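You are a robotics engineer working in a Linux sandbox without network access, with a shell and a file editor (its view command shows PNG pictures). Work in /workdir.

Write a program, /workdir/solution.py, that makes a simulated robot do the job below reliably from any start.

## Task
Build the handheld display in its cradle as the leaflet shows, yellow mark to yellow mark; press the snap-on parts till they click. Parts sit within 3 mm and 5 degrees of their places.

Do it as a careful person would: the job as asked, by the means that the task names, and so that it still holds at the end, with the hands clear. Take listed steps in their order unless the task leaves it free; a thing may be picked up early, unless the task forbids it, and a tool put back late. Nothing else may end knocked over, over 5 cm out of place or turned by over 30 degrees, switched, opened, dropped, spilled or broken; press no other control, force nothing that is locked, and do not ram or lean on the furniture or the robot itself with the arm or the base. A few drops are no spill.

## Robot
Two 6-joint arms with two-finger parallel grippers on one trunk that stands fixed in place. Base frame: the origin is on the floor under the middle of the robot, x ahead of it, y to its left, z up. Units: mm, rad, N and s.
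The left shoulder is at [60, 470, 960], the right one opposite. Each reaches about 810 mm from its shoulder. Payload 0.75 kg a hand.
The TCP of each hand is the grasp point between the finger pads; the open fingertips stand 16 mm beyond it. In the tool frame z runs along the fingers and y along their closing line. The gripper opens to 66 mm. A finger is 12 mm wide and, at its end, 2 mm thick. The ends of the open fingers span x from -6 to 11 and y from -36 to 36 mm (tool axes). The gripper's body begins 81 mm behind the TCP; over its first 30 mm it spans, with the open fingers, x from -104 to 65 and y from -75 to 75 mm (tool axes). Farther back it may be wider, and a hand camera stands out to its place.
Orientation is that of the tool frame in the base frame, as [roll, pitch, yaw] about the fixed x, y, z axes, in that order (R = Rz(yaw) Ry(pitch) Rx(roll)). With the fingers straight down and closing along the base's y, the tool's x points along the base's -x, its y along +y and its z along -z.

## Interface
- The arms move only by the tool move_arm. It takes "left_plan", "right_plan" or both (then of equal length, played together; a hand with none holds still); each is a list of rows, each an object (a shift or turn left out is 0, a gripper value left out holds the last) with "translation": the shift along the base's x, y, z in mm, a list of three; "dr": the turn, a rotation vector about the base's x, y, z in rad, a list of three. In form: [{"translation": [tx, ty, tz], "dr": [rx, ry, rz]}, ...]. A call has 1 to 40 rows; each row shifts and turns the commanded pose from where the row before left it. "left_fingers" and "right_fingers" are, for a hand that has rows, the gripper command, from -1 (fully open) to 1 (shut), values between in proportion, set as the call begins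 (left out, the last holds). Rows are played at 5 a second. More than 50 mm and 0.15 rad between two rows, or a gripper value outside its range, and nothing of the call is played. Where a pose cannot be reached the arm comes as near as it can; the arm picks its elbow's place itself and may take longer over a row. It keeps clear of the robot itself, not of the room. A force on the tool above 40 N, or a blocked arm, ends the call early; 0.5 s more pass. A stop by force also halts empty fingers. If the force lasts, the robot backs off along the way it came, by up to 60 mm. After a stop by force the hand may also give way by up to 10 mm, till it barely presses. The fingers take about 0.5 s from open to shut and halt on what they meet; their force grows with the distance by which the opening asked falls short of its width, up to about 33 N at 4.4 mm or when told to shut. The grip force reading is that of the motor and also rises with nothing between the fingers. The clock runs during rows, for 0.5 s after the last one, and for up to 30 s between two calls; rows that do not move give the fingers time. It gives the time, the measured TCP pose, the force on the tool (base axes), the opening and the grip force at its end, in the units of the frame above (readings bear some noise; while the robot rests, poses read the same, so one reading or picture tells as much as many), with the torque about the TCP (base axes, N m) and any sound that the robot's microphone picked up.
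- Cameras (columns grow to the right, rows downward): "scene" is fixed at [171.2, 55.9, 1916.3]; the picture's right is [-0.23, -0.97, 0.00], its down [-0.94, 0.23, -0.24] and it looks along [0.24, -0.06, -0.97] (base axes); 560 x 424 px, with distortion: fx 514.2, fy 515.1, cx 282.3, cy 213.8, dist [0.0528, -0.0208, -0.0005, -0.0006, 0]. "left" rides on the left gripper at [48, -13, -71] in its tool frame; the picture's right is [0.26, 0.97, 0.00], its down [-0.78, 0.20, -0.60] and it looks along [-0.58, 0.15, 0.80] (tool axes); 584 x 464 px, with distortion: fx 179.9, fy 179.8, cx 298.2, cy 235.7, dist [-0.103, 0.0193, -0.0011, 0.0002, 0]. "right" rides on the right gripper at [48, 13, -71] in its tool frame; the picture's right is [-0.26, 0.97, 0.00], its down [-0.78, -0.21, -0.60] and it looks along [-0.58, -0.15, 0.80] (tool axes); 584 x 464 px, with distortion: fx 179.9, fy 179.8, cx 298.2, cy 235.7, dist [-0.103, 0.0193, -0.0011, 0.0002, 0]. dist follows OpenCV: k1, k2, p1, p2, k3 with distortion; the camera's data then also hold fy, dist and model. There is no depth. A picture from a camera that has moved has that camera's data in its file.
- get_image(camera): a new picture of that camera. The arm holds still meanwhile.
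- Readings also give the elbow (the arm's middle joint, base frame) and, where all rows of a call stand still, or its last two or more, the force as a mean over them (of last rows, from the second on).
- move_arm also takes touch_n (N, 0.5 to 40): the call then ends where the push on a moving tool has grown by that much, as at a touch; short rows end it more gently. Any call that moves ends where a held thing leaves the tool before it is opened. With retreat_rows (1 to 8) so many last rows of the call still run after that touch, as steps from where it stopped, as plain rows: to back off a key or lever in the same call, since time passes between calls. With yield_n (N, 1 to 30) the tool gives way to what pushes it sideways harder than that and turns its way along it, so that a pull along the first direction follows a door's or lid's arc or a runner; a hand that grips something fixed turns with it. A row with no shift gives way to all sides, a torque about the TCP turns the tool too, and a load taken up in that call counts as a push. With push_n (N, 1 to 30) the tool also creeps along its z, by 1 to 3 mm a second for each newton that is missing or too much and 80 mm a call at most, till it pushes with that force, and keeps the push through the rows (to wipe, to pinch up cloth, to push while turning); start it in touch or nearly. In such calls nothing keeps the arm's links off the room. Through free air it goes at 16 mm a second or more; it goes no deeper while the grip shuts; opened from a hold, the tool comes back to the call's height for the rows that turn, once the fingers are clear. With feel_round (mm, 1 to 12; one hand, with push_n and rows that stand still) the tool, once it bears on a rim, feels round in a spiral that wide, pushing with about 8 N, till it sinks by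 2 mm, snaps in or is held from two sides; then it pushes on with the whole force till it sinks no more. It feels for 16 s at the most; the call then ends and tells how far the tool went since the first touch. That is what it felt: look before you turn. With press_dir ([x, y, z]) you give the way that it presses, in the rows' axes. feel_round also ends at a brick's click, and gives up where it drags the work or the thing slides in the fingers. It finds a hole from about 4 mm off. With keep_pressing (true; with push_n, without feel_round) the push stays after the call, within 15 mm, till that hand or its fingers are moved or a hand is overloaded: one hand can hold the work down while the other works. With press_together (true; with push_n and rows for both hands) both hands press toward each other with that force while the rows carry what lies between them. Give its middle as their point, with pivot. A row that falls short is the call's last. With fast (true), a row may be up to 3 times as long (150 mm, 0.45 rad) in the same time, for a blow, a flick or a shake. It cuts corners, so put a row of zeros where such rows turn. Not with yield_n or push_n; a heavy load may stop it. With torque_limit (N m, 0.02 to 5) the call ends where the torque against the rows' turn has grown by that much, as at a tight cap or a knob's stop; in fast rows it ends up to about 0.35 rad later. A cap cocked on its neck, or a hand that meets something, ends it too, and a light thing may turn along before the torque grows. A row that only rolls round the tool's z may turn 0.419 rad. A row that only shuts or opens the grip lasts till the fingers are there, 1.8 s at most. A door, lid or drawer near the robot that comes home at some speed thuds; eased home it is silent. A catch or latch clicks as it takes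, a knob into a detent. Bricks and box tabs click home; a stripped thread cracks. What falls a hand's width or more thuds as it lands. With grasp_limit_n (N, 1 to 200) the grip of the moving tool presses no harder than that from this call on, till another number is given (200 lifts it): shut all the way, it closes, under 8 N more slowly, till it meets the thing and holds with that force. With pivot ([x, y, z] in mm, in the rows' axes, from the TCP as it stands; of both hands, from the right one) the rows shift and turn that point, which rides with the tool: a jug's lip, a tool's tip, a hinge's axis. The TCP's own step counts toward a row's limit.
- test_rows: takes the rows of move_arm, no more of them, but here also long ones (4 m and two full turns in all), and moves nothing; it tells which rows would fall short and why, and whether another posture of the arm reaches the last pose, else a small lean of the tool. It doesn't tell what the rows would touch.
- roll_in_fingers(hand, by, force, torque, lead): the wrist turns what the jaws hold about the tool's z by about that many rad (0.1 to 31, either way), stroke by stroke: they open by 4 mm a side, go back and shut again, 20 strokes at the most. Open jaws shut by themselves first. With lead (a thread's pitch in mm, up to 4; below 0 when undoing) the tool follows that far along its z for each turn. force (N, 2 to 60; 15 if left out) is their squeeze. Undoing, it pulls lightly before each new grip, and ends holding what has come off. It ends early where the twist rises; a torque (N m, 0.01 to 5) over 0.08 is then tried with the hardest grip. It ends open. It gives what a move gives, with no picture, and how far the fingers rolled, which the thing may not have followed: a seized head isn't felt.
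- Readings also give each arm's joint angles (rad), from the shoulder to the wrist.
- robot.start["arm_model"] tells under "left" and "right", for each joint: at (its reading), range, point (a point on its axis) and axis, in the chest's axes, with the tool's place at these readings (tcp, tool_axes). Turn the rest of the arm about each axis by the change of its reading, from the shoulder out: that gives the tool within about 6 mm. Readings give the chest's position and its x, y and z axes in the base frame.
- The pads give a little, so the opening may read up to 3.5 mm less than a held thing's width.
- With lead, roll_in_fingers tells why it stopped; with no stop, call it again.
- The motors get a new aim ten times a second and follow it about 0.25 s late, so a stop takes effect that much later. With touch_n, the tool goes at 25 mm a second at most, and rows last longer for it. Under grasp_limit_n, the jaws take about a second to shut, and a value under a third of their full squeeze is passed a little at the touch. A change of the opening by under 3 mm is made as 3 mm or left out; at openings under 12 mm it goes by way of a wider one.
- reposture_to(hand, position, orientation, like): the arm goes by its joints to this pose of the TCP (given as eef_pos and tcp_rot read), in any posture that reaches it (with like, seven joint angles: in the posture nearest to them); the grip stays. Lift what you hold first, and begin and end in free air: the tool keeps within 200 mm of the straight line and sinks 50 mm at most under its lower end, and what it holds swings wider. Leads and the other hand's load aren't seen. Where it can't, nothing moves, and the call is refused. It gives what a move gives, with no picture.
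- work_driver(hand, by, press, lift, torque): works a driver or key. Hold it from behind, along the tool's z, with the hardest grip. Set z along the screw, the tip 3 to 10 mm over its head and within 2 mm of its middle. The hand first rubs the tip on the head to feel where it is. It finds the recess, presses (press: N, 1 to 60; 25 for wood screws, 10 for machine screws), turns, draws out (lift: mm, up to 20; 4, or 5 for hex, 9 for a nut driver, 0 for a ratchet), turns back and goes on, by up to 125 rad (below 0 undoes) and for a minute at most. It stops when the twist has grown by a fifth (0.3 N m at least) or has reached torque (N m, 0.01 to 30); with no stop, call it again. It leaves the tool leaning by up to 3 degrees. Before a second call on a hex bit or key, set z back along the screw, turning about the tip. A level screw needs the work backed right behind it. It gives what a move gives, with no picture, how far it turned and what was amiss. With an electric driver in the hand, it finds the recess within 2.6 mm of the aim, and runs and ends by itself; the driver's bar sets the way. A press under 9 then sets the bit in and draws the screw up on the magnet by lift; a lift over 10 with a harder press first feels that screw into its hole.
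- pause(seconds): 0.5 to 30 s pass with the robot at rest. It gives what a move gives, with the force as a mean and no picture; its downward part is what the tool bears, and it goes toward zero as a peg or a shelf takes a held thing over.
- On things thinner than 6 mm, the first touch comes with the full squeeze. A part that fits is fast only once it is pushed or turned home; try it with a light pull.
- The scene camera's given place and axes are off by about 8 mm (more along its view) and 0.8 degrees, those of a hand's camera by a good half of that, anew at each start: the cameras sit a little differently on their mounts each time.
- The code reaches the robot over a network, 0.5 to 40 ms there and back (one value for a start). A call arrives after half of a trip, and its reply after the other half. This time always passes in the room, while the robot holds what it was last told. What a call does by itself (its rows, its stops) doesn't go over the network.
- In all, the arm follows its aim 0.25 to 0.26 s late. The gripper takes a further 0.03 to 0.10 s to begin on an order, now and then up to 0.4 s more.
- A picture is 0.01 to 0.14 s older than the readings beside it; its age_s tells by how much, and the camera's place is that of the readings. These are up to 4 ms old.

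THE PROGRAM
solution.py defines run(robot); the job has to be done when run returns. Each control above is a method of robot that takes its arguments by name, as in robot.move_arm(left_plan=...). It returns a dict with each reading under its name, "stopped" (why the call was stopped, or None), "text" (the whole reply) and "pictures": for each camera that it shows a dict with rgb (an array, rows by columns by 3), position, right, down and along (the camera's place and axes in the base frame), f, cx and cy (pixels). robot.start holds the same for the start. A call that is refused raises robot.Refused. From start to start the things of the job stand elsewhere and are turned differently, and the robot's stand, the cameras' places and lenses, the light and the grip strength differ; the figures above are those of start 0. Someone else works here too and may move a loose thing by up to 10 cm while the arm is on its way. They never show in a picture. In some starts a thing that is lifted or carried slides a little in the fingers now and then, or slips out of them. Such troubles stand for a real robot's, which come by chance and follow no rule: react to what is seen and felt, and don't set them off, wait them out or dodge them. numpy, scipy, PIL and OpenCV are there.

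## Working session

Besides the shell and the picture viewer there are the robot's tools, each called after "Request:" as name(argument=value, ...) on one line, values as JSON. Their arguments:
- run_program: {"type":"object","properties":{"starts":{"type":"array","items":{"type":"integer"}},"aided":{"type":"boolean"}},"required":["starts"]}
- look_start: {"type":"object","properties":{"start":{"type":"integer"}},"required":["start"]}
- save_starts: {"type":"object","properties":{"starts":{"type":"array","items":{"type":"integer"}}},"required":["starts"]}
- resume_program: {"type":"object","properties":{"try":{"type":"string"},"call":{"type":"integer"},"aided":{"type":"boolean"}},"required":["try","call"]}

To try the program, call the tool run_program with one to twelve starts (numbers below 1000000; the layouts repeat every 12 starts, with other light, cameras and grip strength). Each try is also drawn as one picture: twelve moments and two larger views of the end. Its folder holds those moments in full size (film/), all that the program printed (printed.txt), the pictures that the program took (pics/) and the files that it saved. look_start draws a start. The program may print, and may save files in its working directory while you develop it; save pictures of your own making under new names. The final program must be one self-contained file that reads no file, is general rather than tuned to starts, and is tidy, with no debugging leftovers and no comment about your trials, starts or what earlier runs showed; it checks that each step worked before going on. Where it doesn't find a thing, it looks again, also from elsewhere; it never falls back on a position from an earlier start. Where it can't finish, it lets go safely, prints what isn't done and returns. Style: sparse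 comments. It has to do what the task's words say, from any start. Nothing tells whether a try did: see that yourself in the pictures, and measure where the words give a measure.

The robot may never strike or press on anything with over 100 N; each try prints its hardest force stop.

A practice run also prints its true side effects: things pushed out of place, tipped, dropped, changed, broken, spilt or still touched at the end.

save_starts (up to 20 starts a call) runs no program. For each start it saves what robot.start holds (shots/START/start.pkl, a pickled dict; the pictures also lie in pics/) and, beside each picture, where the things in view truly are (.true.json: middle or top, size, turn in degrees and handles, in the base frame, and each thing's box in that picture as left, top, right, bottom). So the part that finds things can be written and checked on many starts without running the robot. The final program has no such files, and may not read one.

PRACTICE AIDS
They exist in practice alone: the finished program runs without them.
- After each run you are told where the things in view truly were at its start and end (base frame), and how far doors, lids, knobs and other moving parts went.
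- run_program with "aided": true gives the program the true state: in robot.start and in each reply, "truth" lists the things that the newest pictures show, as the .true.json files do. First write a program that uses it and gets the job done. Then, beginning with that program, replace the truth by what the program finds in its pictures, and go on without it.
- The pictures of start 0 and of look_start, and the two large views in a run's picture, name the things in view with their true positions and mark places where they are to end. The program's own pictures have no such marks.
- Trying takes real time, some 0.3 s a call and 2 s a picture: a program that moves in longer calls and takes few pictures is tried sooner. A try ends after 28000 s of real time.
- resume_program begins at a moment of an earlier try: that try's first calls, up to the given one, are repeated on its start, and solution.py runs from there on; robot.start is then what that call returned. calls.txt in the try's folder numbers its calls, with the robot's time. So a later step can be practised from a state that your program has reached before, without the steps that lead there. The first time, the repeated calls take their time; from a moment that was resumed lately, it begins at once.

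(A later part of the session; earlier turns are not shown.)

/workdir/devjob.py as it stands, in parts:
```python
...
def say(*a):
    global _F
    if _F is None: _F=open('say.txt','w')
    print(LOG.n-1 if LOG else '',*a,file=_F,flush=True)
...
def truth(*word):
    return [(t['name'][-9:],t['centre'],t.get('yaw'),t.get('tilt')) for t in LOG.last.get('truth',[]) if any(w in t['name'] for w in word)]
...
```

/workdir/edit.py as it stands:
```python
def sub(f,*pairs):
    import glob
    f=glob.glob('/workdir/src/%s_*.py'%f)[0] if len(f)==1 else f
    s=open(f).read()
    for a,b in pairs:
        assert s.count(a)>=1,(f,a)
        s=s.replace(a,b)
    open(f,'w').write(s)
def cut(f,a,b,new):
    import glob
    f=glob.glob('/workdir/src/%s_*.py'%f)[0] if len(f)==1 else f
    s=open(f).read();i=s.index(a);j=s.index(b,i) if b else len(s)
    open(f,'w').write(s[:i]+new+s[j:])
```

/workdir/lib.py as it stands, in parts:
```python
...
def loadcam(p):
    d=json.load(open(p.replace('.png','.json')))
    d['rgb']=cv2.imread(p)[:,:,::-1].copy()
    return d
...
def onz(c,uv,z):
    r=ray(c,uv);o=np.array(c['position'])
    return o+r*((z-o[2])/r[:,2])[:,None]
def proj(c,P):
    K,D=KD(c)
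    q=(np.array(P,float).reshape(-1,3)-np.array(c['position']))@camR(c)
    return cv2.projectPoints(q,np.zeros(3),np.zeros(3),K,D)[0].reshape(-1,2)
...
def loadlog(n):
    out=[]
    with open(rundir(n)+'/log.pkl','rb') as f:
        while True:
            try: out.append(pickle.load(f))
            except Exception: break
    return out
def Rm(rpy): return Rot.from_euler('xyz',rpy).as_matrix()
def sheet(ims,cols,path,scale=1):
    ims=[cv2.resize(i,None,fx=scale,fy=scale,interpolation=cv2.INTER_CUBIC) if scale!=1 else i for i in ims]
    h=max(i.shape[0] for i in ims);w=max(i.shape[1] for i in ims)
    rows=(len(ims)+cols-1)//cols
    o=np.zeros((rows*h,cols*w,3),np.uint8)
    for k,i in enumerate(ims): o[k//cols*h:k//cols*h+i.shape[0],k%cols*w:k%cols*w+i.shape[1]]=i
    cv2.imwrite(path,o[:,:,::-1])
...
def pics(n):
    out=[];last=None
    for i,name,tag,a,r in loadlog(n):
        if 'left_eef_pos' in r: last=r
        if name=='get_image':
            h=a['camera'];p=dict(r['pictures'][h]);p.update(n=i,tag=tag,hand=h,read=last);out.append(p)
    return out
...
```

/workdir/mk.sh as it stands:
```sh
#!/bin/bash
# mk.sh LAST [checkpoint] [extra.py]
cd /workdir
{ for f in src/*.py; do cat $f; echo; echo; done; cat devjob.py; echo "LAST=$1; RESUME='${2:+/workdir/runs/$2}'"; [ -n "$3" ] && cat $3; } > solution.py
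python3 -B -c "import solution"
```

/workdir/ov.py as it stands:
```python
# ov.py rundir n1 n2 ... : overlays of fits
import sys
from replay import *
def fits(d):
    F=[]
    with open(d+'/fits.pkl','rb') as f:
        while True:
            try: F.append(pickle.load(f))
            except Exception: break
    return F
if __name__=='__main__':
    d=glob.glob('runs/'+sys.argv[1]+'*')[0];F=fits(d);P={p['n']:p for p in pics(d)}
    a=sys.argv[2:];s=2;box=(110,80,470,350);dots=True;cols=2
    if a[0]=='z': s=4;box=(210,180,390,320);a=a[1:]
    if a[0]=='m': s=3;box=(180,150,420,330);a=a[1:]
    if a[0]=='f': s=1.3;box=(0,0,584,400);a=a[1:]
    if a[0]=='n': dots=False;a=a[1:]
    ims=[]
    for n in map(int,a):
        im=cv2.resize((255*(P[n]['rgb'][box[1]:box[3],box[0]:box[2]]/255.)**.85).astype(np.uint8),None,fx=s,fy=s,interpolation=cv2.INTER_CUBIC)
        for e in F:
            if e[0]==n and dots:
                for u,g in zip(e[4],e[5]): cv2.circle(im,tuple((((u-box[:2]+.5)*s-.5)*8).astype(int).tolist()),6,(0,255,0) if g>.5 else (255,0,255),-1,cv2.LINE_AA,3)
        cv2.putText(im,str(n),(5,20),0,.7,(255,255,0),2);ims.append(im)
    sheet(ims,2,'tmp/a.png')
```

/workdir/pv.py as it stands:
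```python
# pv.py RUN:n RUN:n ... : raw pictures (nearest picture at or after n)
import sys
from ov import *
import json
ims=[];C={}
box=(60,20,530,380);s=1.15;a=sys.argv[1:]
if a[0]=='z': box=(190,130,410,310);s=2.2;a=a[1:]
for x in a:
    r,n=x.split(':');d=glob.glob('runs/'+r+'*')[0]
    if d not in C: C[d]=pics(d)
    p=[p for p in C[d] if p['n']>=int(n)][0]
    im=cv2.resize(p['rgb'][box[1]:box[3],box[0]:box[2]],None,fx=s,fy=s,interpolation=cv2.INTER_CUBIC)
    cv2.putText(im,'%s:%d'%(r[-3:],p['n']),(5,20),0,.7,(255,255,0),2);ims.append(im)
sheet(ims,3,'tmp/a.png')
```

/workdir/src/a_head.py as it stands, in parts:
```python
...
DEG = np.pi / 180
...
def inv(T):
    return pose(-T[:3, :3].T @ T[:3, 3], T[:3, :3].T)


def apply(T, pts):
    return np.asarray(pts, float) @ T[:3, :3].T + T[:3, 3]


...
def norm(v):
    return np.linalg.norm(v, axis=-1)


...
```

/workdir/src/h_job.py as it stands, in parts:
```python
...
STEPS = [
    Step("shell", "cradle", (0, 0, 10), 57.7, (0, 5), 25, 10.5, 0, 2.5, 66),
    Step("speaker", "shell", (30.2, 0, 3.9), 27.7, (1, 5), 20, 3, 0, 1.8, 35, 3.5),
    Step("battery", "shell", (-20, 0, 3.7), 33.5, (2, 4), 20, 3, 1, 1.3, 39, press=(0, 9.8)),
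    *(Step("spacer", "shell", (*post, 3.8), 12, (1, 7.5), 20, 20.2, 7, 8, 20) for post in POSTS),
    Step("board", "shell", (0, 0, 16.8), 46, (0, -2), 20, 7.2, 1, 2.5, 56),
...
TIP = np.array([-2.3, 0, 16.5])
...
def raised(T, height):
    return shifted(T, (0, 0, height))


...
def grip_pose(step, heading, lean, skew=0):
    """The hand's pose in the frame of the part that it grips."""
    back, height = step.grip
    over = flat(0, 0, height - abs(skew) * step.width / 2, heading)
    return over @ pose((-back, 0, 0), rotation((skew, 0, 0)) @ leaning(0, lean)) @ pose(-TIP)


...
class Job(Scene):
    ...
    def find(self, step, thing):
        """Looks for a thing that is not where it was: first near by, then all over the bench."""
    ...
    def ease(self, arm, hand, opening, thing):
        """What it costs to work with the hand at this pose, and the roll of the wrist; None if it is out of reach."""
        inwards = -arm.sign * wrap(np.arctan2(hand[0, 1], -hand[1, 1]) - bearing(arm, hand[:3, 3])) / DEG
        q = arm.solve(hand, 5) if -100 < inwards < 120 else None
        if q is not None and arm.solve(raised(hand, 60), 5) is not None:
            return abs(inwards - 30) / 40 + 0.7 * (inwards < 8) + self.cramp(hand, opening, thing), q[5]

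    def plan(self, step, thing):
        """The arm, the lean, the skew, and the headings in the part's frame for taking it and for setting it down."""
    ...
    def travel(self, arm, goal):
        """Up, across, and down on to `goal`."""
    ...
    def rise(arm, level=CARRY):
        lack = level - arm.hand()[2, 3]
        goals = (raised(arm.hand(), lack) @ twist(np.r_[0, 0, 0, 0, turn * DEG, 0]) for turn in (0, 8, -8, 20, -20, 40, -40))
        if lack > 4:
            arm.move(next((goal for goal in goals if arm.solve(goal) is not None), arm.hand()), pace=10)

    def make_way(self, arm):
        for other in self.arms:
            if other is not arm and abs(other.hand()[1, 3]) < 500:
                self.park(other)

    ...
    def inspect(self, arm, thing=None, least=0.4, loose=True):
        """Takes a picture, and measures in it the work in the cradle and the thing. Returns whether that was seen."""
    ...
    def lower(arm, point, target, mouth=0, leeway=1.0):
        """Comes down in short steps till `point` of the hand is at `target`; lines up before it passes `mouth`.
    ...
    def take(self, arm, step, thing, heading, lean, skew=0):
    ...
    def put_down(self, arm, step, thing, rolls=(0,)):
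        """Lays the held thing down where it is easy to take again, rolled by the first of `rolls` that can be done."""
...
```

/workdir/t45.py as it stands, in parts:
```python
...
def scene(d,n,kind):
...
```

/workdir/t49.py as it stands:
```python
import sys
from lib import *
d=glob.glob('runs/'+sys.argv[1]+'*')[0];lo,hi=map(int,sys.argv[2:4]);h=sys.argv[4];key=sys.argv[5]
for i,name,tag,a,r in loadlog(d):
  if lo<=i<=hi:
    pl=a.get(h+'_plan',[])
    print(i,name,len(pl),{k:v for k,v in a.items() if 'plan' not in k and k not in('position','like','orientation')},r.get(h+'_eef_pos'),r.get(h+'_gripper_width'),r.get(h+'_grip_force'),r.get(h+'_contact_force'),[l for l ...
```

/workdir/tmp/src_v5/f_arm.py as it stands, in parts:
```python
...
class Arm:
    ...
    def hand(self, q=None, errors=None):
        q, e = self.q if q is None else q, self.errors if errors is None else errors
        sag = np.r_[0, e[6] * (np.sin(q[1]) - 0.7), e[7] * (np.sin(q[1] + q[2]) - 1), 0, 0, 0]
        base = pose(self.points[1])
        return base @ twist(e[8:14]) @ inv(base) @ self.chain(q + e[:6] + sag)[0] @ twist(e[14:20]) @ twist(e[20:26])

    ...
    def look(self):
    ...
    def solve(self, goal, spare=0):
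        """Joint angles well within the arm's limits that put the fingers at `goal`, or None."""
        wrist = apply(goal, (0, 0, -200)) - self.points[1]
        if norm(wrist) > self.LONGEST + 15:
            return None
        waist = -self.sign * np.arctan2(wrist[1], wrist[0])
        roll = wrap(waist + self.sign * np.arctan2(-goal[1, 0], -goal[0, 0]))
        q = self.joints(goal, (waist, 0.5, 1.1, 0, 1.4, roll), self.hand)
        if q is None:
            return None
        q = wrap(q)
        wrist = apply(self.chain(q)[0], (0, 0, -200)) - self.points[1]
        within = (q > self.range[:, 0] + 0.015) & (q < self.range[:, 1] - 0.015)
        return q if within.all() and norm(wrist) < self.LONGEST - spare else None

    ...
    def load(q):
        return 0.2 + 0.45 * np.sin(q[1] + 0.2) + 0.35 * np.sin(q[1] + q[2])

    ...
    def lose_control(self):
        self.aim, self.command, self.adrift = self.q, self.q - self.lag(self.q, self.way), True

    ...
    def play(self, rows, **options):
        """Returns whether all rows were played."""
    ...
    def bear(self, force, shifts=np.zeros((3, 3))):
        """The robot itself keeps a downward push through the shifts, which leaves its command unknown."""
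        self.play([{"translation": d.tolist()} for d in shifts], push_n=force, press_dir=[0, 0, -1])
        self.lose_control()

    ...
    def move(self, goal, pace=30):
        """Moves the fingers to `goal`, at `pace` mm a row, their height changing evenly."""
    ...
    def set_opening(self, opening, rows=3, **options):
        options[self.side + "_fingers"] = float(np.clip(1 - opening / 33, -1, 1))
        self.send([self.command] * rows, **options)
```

```bash
cd /workdir && export PYTHONDONTWRITEBYTECODE=1; python3 t49.py 034_start147 343 368 right spacer | cut -c1-60,130-420 | awk 'NR<6||NR>22'; python3 pv.py 034_start147:352 034_start147:356 034_start147:367 034_start147:371 034_start147:377 034_start147:440
```

```text
343 move_arm 10 {'grasp_limit_n': 20, 'right_fingers': 1.0}  760.0], -85.0, 0), ([485.0, 50.0, 760.0], -37.0, 0), ([514.0, 49.0, 760.0], -95.0, 0), ([616.0, -396.0, 752.0], -87.0, 1)]
344 move_arm 12 {} [606.2, -401.0, 833.8] 10.6 18.2 [-1.6, 0], -37.0, 0), ([514.0, 49.0, 760.0], -95.0, 0), ([614.0, -396.0, 819.0], -87.0, 0)]
345 move_arm 3 {} [605.1, -400.0, 844.0] 10.6 17.8 [-0.4, 0., -37.0, 0), ([514.0, 49.0, 760.0], -95.0, 0), ([613.0, -395.0, 829.0], -87.0, 0)]
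346 move_arm 25 {} [495.5, -122.8, 842.9] 0.0 7.6 [3.0, 2.0,37.0, 0), ([514.0, 49.0, 760.0], -95.0, 0), ([530.0, -224.0, 746.0], -83.0, 0)]
347 move_arm 3 {'right_fingers': -1.0} [495.4, -122.9, 842.885.0, 50.0, 760.0], -37.0, 0), ([514.0, 49.0, 760.0], -95.0, 0), ([530.0, -224.0, 746.0], -83.0, 0)]
365 move_arm 9 {} [478.4, -111.4, 893.7] 65.9 0.0 [-10.3, -8], -37.0, 0), ([514.0, 49.0, 760.0], -95.0, 0), ([530.0, -224.0, 746.0], -83.0, 0)]
366 move_arm 3 {} [480.7, -111.4, 884.1] 65.9 0.1 [1.8, 1.0,37.0, 0), ([514.0, 49.0, 760.0], -95.0, 0), ([530.0, -224.0, 746.0], -83.0, 0)]
367 get_image 0 {'camera': 'right'} None None None None [] [([514.0, 49.0, 760.0], -95.0, 0), ([530.0, -224.0, 746.0], -83.0, 0)]
368 move_arm 3 {'right_fingers': -1.0} [480.4, -112.2, 882.0485.0, 50.0, 760.0], -37.0, 0), ([514.0, 49.0, 760.0], -95.0, 0), ([530.0, -224.0, 746.0], -83.0, 0)]
```

View /workdir/tmp/a.png

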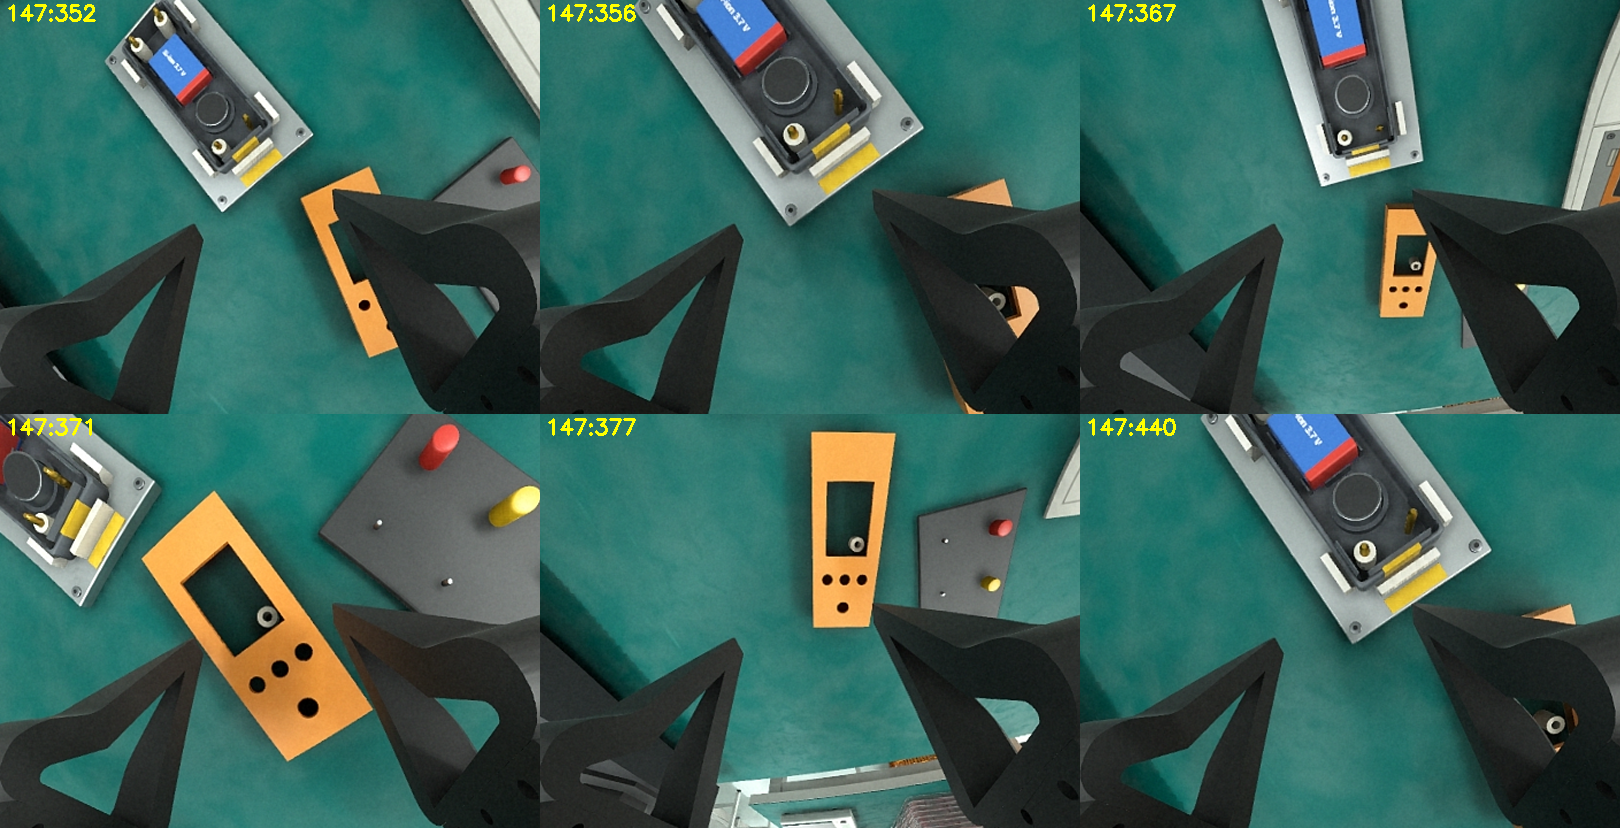

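```bash
cd /workdir && export PYTHONDONTWRITEBYTECODE=1; python3 -c "
from lib import *
np.set_printoptions(precision=2,suppress=True,linewidth=200)
for e in loadlog('runs/034_start145'):
    if e[0] in(625,626,627,628,629,665,666,773,774,775,776,777) and 'left_eef_pos' in e[4]:
        r=e[4];print(e[0],e[1],len(e[3].get('left_plan',[])),r['left_eef_pos'],r['left_tcp_rot'],Rm(r['left_tcp_rot'])[:,2],r['left_joint angles'],r['left_contact_force'],r['stopped'] and r['stopped'][:90])
"; python3 pv.py 034_start145:637 034_start145:641 034_start145:771 034_start147:381 034_start147:387 034_start147:392
```

```text
625 move_arm 10 [407.7, 94.5, 757.9] [3.072, -0.627, -0.613] [ 0.44 -0.39 -0.81] [0.852, 0.632, 0.0, 1.909, 1.196, -0.077, 2.142] [-1.4, 2.8, 4.0] None
626 move_arm 40 [408.0, 89.7, 766.2] [3.117, -0.639, -0.705] [ 0.44 -0.41 -0.8 ] [0.855, 0.616, 0.0, 1.902, 1.34, -0.066, 1.92] [-1.2, 1.0, 0.9] stopped in row 7 (left hand): the held thing left the tool; the commanded pose is now the 
627 move_arm 40 [396.1, 74.1, 796.6] [3.03, 0.691, 2.059] [ 0.4  -0.51 -0.77] [0.853, 0.545, 0.0, 1.934, -0.81, -0.047, 0.634] [3.8, -4.9, -6.8] None
628 move_arm 33 [395.3, 87.6, 821.0] [2.763, -0.498, -0.201] [ 0.36 -0.45 -0.82] [0.838, 0.463, 0.0, 1.922, -2.908, -0.145, 0.318] [0.7, 0.3, 0.6] stopped in row 25 (left hand): the arm was blocked; the commanded pose is now the measured
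629 move_arm 40 [401.3, 91.7, 824.0] [2.787, -0.518, -0.183] [ 0.39 -0.43 -0.81] [0.841, 0.456, 0.0, 1.92, -0.066, 0.147, -2.517] [1.6, -1.7, -5.0] None
665 move_arm 40 [393.9, 83.5, 796.2] [2.836, 0.618, 1.77] [ 0.4  -0.48 -0.78] [0.853, 0.527, 0.0, 1.958, -0.454, -0.028, 0.038] [3.8, -7.1, -5.6] None
666 move_arm 32 [395.1, 92.8, 815.2] [2.552, -0.246, 0.344] [ 0.38 -0.46 -0.81] [0.834, 0.466, 0.0, 1.953, -2.866, -0.093, 0.838] [0.6, -0.4, 1.7] stopped in row 17 (left hand): the arm was blocked; the commanded pose is now the measured
773 move_arm 10 [362.5, 61.5, 825.8] [2.796, -0.911, -0.314] [ 0.6  -0.55 -0.58] [1.023, 0.489, 0.0, 2.105, 0.548, -0.449, 3.06] [-2.6, 5.1, 2.9] None
774 move_arm 40 [359.7, 56.2, 828.8] [2.775, -0.92, -0.297] [ 0.61 -0.56 -0.57] [1.035, 0.489, 0.0, 2.1, 0.56, -0.459, 3.061] [-3.0, 6.3, 3.8] None
775 move_arm 34 [397.4, 105.5, 821.1] [-2.486, 0.463, 3.136] [ 0.35 -0.61 -0.71] [0.735, 0.447, 0.0, 2.061, -1.065, -0.253, 1.709] [0.0, 1.8, -3.3] None
776 move_arm 40 [399.4, 110.0, 775.1] [2.578, -0.271, 0.37] [ 0.4  -0.42 -0.81] [0.819, 0.552, 0.0, 1.983, -2.358, 0.016, 0.321] [-1.0, 2.1, 5.3] stopped in row 22 (left hand): the force on the tool passed its limit at 60 N (the reading
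777 move_arm 35 [414.7, 120.8, 845.3] [2.523, -0.354, 0.44] [ 0.5  -0.4  -0.76] [0.813, 0.375, 0.0, 2.016, -1.03, 0.105, -1.007] [5.8, -3.9, -5.2] None
```

View /workdir/tmp/a.png

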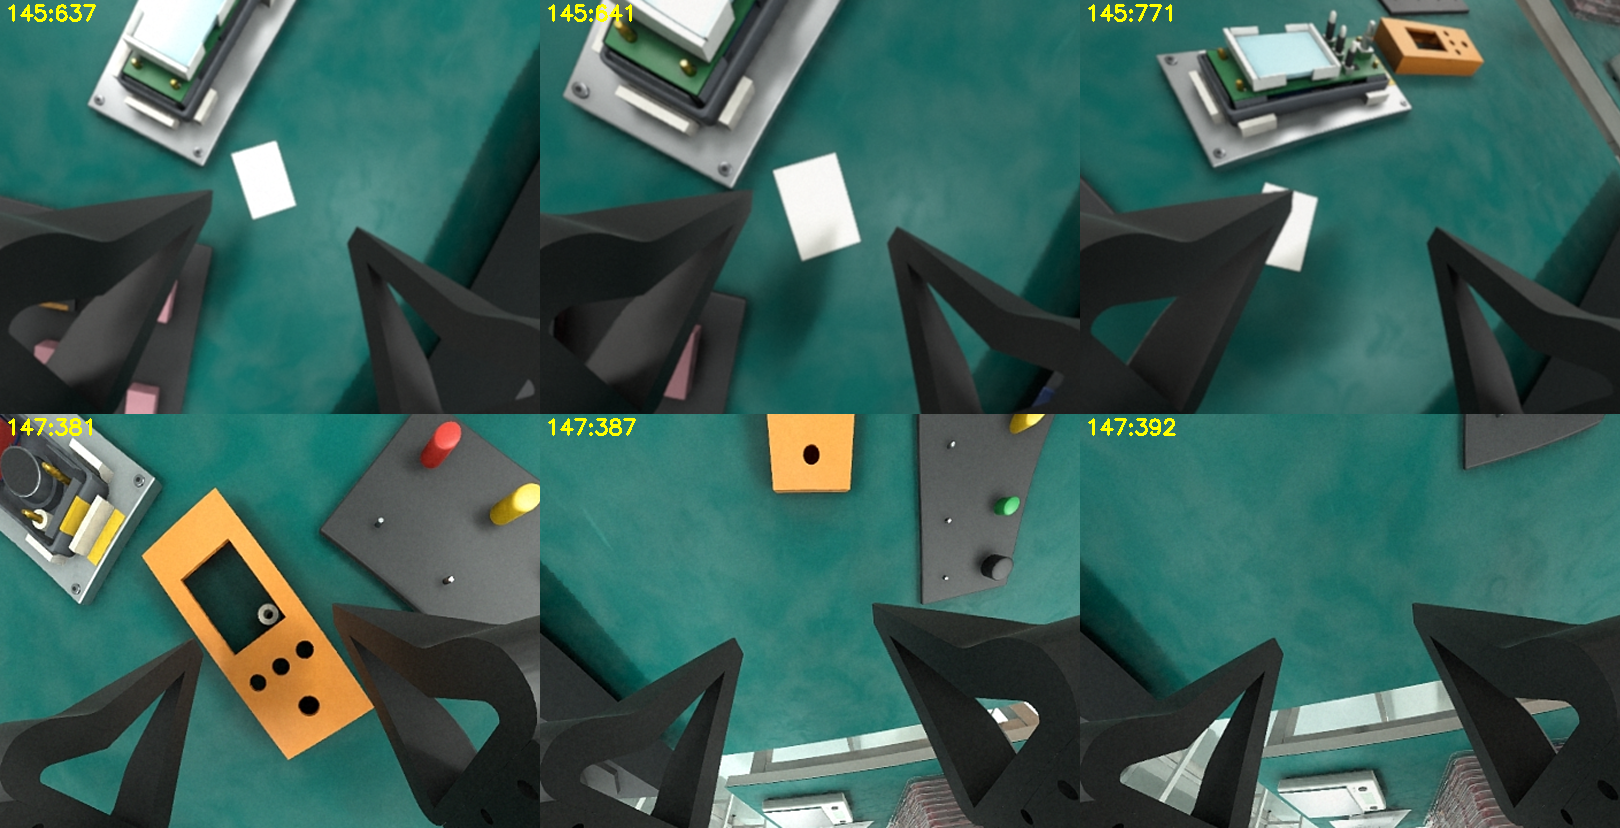

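```bash
cd /workdir && export PYTHONDONTWRITEBYTECODE=1; cat > t50.py <<'E'
# top-down mosaic of the bench from the scene cameras (z=740)
from lib import *
ims=[]
for k in (0,3,1,5):
    c=loadcam(glob.glob('shots/%d/pics/*scene.png'%k)[0])
    X,Y=np.meshgrid(np.arange(1000,0,-2.5),np.arange(1000,-1000,-2.5),indexing='ij')
    uv=proj(c,np.c_[X.ravel(),Y.ravel(),np.full(X.size,740.)]).reshape(*X.shape,2).astype(np.float32)
    im=cv2.remap(c['rgb'],uv,None,cv2.INTER_LINEAR)
    for y in range(-900,901,100): cv2.line(im,(int((1000-y)/2.5),0),(int((1000-y)/2.5),8),(255,255,0));cv2.putText(im,str(y),(int((1000-y)/2.5)-14,20),0,.35,(255,255,0))
    for x in range(100,1000,100): cv2.line(im,(0,int((1000-x)/2.5)),(8,int((1000-x)/2.5)),(255,255,0));cv2.putText(im,str(x),(10,int((1000-x)/2.5)+4),0,.35,(255,255,0))
    ims.append(im)
sheet(ims,2,'tmp/a.png')
P={p['n']:p for p in pics('runs/034_start147')}
f=lambda u,v,ox,oy:(60+(u-ox)/1.15,20+(v-oy)/1.15)
print(onz(P[392],[f(1290,708,1080,414),f(1430,683,1080,414)],740),onz(P[387],[f(740,753,540,414),f(930,718,540,414)],740))
E
python3 t50.py; python3 -c "
import json
for k in range(12):
    d=json.load(open('/workdir/shots/%d/pics/000_scene.true.json'%k));d=d if isinstance(d,list) else d.get('things',d)
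    print(k,[(t['name'],t.get('centre'),t.get('size')) for t in d if any(w in t['name'] for w in ('leaflet','bench','table','holder'))])
" | cut -c1-330
```

```text
[[ 334.46811139 -652.36072531  740.        ]
 [ 550.23332539 -647.77840245  740.        ]] [[ 254.08290531 -657.63966511  740.        ]
 [ 619.33869071 -633.18366851  740.        ]]
0 []
1 []
2 []
3 []
4 []
5 []
6 []
7 []
8 []
9 []
10 []
11 []
```

View /workdir/tmp/a.png

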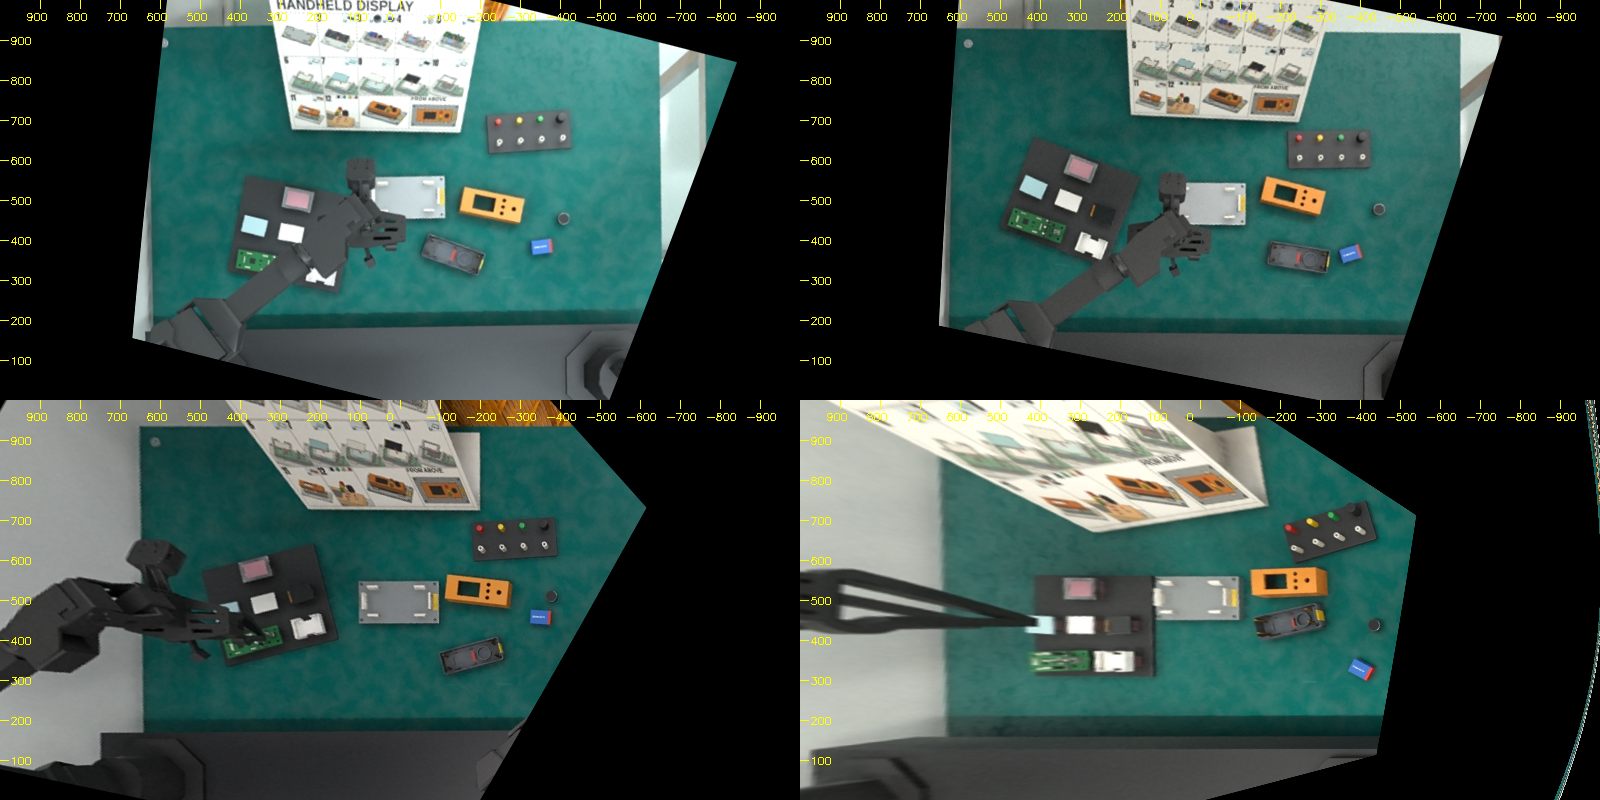

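```bash
cd /workdir && cat > e1.py <<'E'
from edit import *
sub('f',('''        return q if within.all() and norm(wrist) < self.LONGEST - spare else None''','''        # A wrist that is nearly straight makes the forearm spin.
        return q if within.all() and q[4] > 0.3 and norm(wrist) < self.LONGEST - spare else None'''))
E
python3 e1.py; cat > exp18.py <<'E'
SWEEP=3
def quiet(arm,rows,**k):
    try: arm.play(rows,**k)
    except Lost: pass
def trial(job,step,thing,lean,push,sq,ends=0,up=1.0):
    tag=(step.kind,lean,push,sq,ends,up);arm=job.arms[0]
    try:
        view=job.inspect(arm,thing)
        if not view: job.find(step,thing)
        held=step._replace(grip=(1,0))
        ways=[(h,arm) for arm in job.arms for h in (ends*np.pi/2,np.pi+ends*np.pi/2) if job.ease(arm,thing.T@grip_pose(held,h,lean*DEG),54,thing)]
        if not ways: say('RESULT unreachable',tag);return
        h,arm=ways[0];grip=grip_pose(held,h,lean*DEG)
        job.make_way(arm);job.travel(arm,raised(thing.T@grip,30));arm.set_opening(66 if ends else 50);job.inspect(arm,thing)
        arm.move(raised(thing.T@grip,12),pace=8)
        job.lower(arm,TIP,apply(thing.T@grip,TIP)-(0,0,5),6)
        if push: arm.bear(push)
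        say('pressed',tag,apply(arm.hand(),TIP)[2].round(2),(inv(thing.T)@arm.hand())[2,1].round(3)*40,arm.force)
        quiet(arm,[{}]*8,grasp_limit_n=sq,**{arm.side+'_fingers':1.0},**(dict(push_n=push,press_dir=[0,0,-1]) if push else {}))
        say('closed',arm.opening,arm.reply[arm.side+'_grip_force'],arm.force,truth(step.kind))
        quiet(arm,[{}]*3)
        say('closed',arm.opening,arm.reply[arm.side+'_grip_force'],arm.force,truth(step.kind))
        for k in range(3):
            quiet(arm,[{'translation':[0,0,up]}]*int(14/up))
            say('   up',apply(arm.hand(),TIP)[2].round(2),arm.opening,arm.reply[arm.side+'_grip_force'],arm.force)
        arm.look();say('RESULT',tag,arm.opening,truth(step.kind))
        arm.lose_control()
        if arm.opening>35:
            job.lower(arm,TIP,apply(arm.hand(),TIP)*(1,1,0)+(0,0,741));arm.set_opening(66)
    except Trouble as e: say('RESULT',tag,'trouble',e,truth(step.kind))
    arm.lose_control();arm.set_opening(66);job.rise(arm,810)
def main(job,first):
    for k,spot,variants in ((10,(370,-10,740),[(0,6,8),(0,3,8),(0,0,8),(0,3,12),(20,3,8),(20,0,12),(0,3,8,0,7),(0,3,8,1),(0,3,20),(20,3,20)]),
                            (11,(370,60,740),[(20,0,6),(20,3,6),(0,0,6),(0,3,6),(0,3,12)])):
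        step=STEPS[k];thing=[t for t in job.things if t.kind==step.kind][0]
        arm,lean,skew,a,b=job.plan(step,thing)
        job.take(arm,step,thing,a,lean,skew);thing.home=None
        job.free_spot=lambda t:np.array(spot,float)
        job.put_down(arm,step,thing)
        for v in variants: trial(job,step,thing,*v)
E
./mk.sh 18 034_start144/cp_10.pkl exp18.py
```

```text
(no output)
```

Request:
resume_program(try="034_start144", call=590, aided=true)

```text
start 144: the program ran to its end; ended at 1503 s after 452 calls; force stops 2, the hardest at 40 N; side effects: none; picture: runs/036_start144/film.png
truly, at the start (base frame, mm): back shell middle [356.0, -126.0, 752.0], turned -111.0 degrees; round speaker middle [441.0, -402.0, 745.0], turned -122.0 degrees; white spacer middle [631.0, -244.0, 752.0], turned -87.0 degrees; white spacer middle [634.0, -296.0, 752.0], turned -87.0 degrees; white spacer middle [636.0, -348.0, 752.0], turned -87.0 degrees; white spacer middle [639.0, -400.0, 752.0], turned -87.0 degrees; circuit board middle [342.0, 342.0, 771.0], turned -100.0 degrees; light guide middle [434.0, 365.0, 758.0], turned -105.0 degrees; diffuser middle [414.0, 275.0, 757.0], turned -102.0 degrees; black screen middle [395.0, 185.0, 758.0], turned -99.0 degrees; battery middle [372.0, -347.0, 745.0], turned -84.0 degrees; backlight frame middle [311.0, 200.0, 763.0], turned -102.0 degrees; steel bezel middle [497.0, 257.0, 756.0], turned -102.0 degrees; front cover middle [475.0, -222.0, 751.0], turned -102.0 degrees; red key cap middle [681.0, -241.0, 752.0], turned -87.0 degrees; yellow key cap middle [684.0, -293.0, 752.0], turned -87.0 degrees
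truly, at the end (base frame, mm): back shell middle [500.0, -11.0, 762.0], turned -90.0 degrees; circuit board middle [501.0, -11.0, 781.0], turned -90.0 degrees; light guide middle [501.0, 9.0, 776.0], turned -90.0 degrees; diffuser middle [373.0, -2.0, 740.0], turned -88.0 degrees; black screen middle [349.0, 85.0, 741.0], turned -88.0 degrees; backlight frame middle [501.0, 9.0, 775.0], turned -90.0 degrees; steel bezel middle [497.0, 257.0, 756.0], turned -102.0 degrees; front cover middle [475.0, -222.0, 751.0], turned -102.0 degrees; red key cap middle [682.0, -241.0, 752.0], turned -87.0 degrees; yellow key cap middle [684.0, -293.0, 752.0], turned -87.0 degrees; green key cap middle [687.0, -345.0, 752.0], turned -87.0 degrees; black wheel cap middle [690.0, -397.0, 754.0], turned -87.0 degrees; panel holder middle [414.0, 275.0, 748.0], turned -102.0 degrees; tare key middle [409.0, -852.0, 791.0], slid to -0.0 (shut 0.0, open 2.0); peg holder middle [661.0, -320.0, 745.0], turned -87.0 degrees; display leaflet middle [765.0, 57.0, 873.0], turned -92.0 degrees
truly, parts that move: tare key slides from 0 (shut) to 2 (open) mm: -0 at the start, -0 to -0 on the way, -0 at the end
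```

```bash
cd /workdir && grep -E "pressed|closed|RESULT|STOP" runs/036_start144/say.txt | cut -c1-170 | sed -E 's/([0-9]\.[0-9]{2})[0-9]+/\1/g; s/; the commanded.*//'
```

```text
634 pressed ('diffuser', 0, 6, 8, 0, 1.0) 741.14 0.04 [-1.8  4.2  9.7]
635 closed 39.6 6.1 [-3.3  5.5  8.8] [('diffuser', [371.0, -9.0, 740.0], -90.0, 0)]
636 closed 39.6 5.9 [-4.   4.1  9.2] [('diffuser', [371.0, -9.0, 740.0], -90.0, 0)]
638   STOP stopped in row 5 (left hand): the held thing left the tool
640 RESULT ('diffuser', 0, 6, 8, 0, 1.0) 0.0 [('diffuser', [370.0, -9.0, 740.0], -90.0, 0)]
655 pressed ('diffuser', 0, 3, 8, 0, 1.0) 740.91 -0.04 [-0.6  1.7  6.4]
656 closed 12.2 0.1 [-7.2 10.8  1.9] [('diffuser', [369.0, -9.0, 740.0], -90.0, 0)]
657 closed 0.0 13.8 [ 1.6 -4.1  6.7] [('diffuser', [369.0, -9.0, 740.0], -90.0, 0)]
661 RESULT ('diffuser', 0, 3, 8, 0, 1.0) 0.0 [('diffuser', [368.0, -8.0, 740.0], -90.0, 0)]
673 pressed ('diffuser', 0, 0, 8, 0, 1.0) 741.22 0.2 [-10.4  17.1  11.5]
674 closed 39.2 8.4 [-5.1  7.8  9.9] [('diffuser', [369.0, -8.0, 740.0], -90.0, 0)]
675 closed 39.2 8.0 [-4.2  6.9  9.5] [('diffuser', [369.0, -8.0, 740.0], -90.0, 0)]
677   STOP stopped in row 7 (left hand): the held thing left the tool
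679 RESULT ('diffuser', 0, 0, 8, 0, 1.0) 0.0 [('diffuser', [368.0, -8.0, 740.0], -89.0, 0)]
697 pressed ('diffuser', 0, 3, 12, 0, 1.0) 740.99 0.12 [-7.1 12.   7.4]
698   STOP stopped in row 4 (left hand): the force on the tool passed its limit at 40 N (the readings are from after the 
698 closed 30.6 0.3 [ 1.  -3.8  0.9] [('diffuser', [370.0, -8.0, 740.0], -89.0, 0)]
699 closed 13.3 0.0 [ 1.4 -0.2 -1.1] [('diffuser', [370.0, -8.0, 740.0], -89.0, 0)]
703 RESULT ('diffuser', 0, 3, 12, 0, 1.0) 0.0 [('diffuser', [370.0, -8.0, 740.0], -89.0, 0)]
720 pressed ('diffuser', 20, 3, 8, 0, 1.0) 741.41 0.12 [-6.3  8.1  8.3]
721 closed 39.6 6.6 [-5.1  5.6  6.1] [('diffuser', [373.0, -8.0, 740.0], -89.0, 0)]
722 closed 39.6 6.5 [-4.7  5.7  5.3] [('diffuser', [373.0, -8.0, 740.0], -89.0, 0)]
724   STOP stopped in row 5 (left hand): the held thing left the tool
726 RESULT ('diffuser', 20, 3, 8, 0, 1.0) 0.0 [('diffuser', [372.0, -8.0, 740.0], -89.0, 0)]
740 pressed ('diffuser', 20, 0, 12, 0, 1.0) 741.5 0.12 [-3.3  4.8  7.5]
741 closed 39.2 9.7 [-2.3  2.   7.3] [('diffuser', [378.0, -8.0, 740.0], -89.0, 0)]
742 closed 39.2 10.3 [-1.8  2.4  6.1] [('diffuser', [378.0, -9.0, 740.0], -89.0, 0)]
743   STOP stopped in row 14 (left hand): the held thing left the tool
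746 RESULT ('diffuser', 20, 0, 12, 0, 1.0) 0.0 [('diffuser', [375.0, -8.0, 740.0], -89.0, 0)]
762 pressed ('diffuser', 0, 3, 8, 0, 7) 741.02 -0.12 [-2.6  3.8  7.3]
763 closed 39.2 8.8 [-6.5  7.6  6.9] [('diffuser', [374.0, -8.0, 740.0], -89.0, 0)]
764 closed 39.2 8.7 [-4.6  6.7  6.4] [('diffuser', [374.0, -8.0, 740.0], -89.0, 0)]
766   STOP stopped in row 2 (left hand): the held thing left the tool
768 RESULT ('diffuser', 0, 3, 8, 0, 7) 13.0 [('diffuser', [375.0, -8.0, 740.0], -89.0, 0)]
783 pressed ('diffuser', 0, 3, 8, 1, 1.0) 741.04 0.36 [-5.4  7.7  7.4]
784   STOP stopped in row 7 (left hand): the force on the tool passed its limit at 40 N (the readings are from after the 
784 closed 57.6 6.3 [ 6.5 -9.1  1.5] [('diffuser', [375.0, -9.0, 743.0], -89.0, 7)]
785 closed 57.6 6.0 [ 6.  -8.6  0. ] [('diffuser', [375.0, -9.0, 743.0], -89.0, 7)]
789 RESULT ('diffuser', 0, 3, 8, 1, 1.0) 57.6 [('diffuser', [371.0, -2.0, 767.0], -89.0, 7)]
819 pressed ('diffuser', 0, 3, 20, 0, 1.0) 740.88 0.16 [-6.7 10.7  7.8]
820 closed 0.0 7.1 [ 2.7 -4.5  8.8] [('diffuser', [372.0, -2.0, 740.0], -88.0, 0)]
821 closed 0.0 8.4 [ 3.  -4.   8.1] [('diffuser', [372.0, -2.0, 740.0], -88.0, 0)]
825 RESULT ('diffuser', 0, 3, 20, 0, 1.0) 0.0 [('diffuser', [372.0, -2.0, 740.0], -88.0, 0)]
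839 pressed ('diffuser', 20, 3, 20, 0, 1.0) 741.66 0.16 [-7.3  8.1  5.9]
840   STOP stopped in row 2 (left hand): the held thing left the tool
840 closed 20.2 0.1 [ 2.3 -2.8  0.8] [('diffuser', [374.0, -2.0, 740.0], -88.0, 0)]
841 closed 0.0 25.9 [-1.1  0.7  0.5] [('diffuser', [374.0, -2.0, 740.0], -88.0, 0)]
845 RESULT ('diffuser', 20, 3, 20, 0, 1.0) 0.0 [('diffuser', [373.0, -2.0, 740.0], -88.0, 0)]
893 pressed ('screen', 20, 0, 6, 0, 1.0) 741.91 0.04 [-7.   8.5  7.7]
894 closed 39.6 6.0 [-3.7  3.2  5.8] [('ck screen', [370.0, 61.0, 741.0], -89.0, 0)]
895 closed 39.6 6.6 [-4.8  2.9  6.9] [('ck screen', [370.0, 61.0, 741.0], -89.0, 0)]
899 RESULT ('screen', 20, 0, 6, 0, 1.0) 39.6 [('ck screen', [367.0, 66.0, 762.0], -89.0, 1)]
921 pressed ('screen', 20, 3, 6, 0, 1.0) 741.86 0.16 [-5.1  7.   6. ]
922 closed 39.6 6.0 [-4.2  5.4  6.6] [('ck screen', [371.0, 64.0, 741.0], -88.0, 0)]
923 closed 39.6 6.0 [-4.7  4.7  6. ] [('ck screen', [371.0, 64.0, 741.0], -88.0, 0)]
927 RESULT ('screen', 20, 3, 6, 0, 1.0) 39.6 [('ck screen', [365.0, 68.0, 762.0], -88.0, 2)]
955 pressed ('screen', 0, 0, 6, 0, 1.0) 741.45 -0.08 [-3.7  6.4 12.5]
956 closed 44.3 4.5 [-6.9  8.1 14.4] [('ck screen', [364.0, 69.0, 741.0], -88.0, 0)]
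957 closed 44.3 3.3 [-7.5  7.8 14.4] [('ck screen', [364.0, 69.0, 741.0], -88.0, 0)]
961 RESULT ('screen', 0, 0, 6, 0, 1.0) 39.6 [('ck screen', [359.0, 75.0, 757.0], -88.0, 2)]
987 pressed ('screen', 0, 3, 6, 0, 1.0) 741.35 -0.08 [-3.6  6.4  6.8]
988 closed 39.6 8.2 [-3.7  5.9  6. ] [('ck screen', [357.0, 75.0, 741.0], -88.0, 0)]
989 closed 39.6 7.9 [-4.6  5.4  7.1] [('ck screen', [357.0, 75.0, 741.0], -88.0, 0)]
993 RESULT ('screen', 0, 3, 6, 0, 1.0) 39.6 [('ck screen', [353.0, 80.0, 761.0], -88.0, 2)]
1022 pressed ('screen', 0, 3, 12, 0, 1.0) 741.26 -0.04 [-6.1  8.8  6.8]
1023 closed 39.2 9.6 [-4.6  5.8  6.6] [('ck screen', [353.0, 79.0, 741.0], -88.0, 0)]
1024 closed 39.2 9.5 [-4.8  5.5  7.3] [('ck screen', [353.0, 79.0, 741.0], -88.0, 0)]
1028 RESULT ('screen', 0, 3, 12, 0, 1.0) 39.2 [('ck screen', [349.0, 85.0, 760.0], -88.0, 2)]
```

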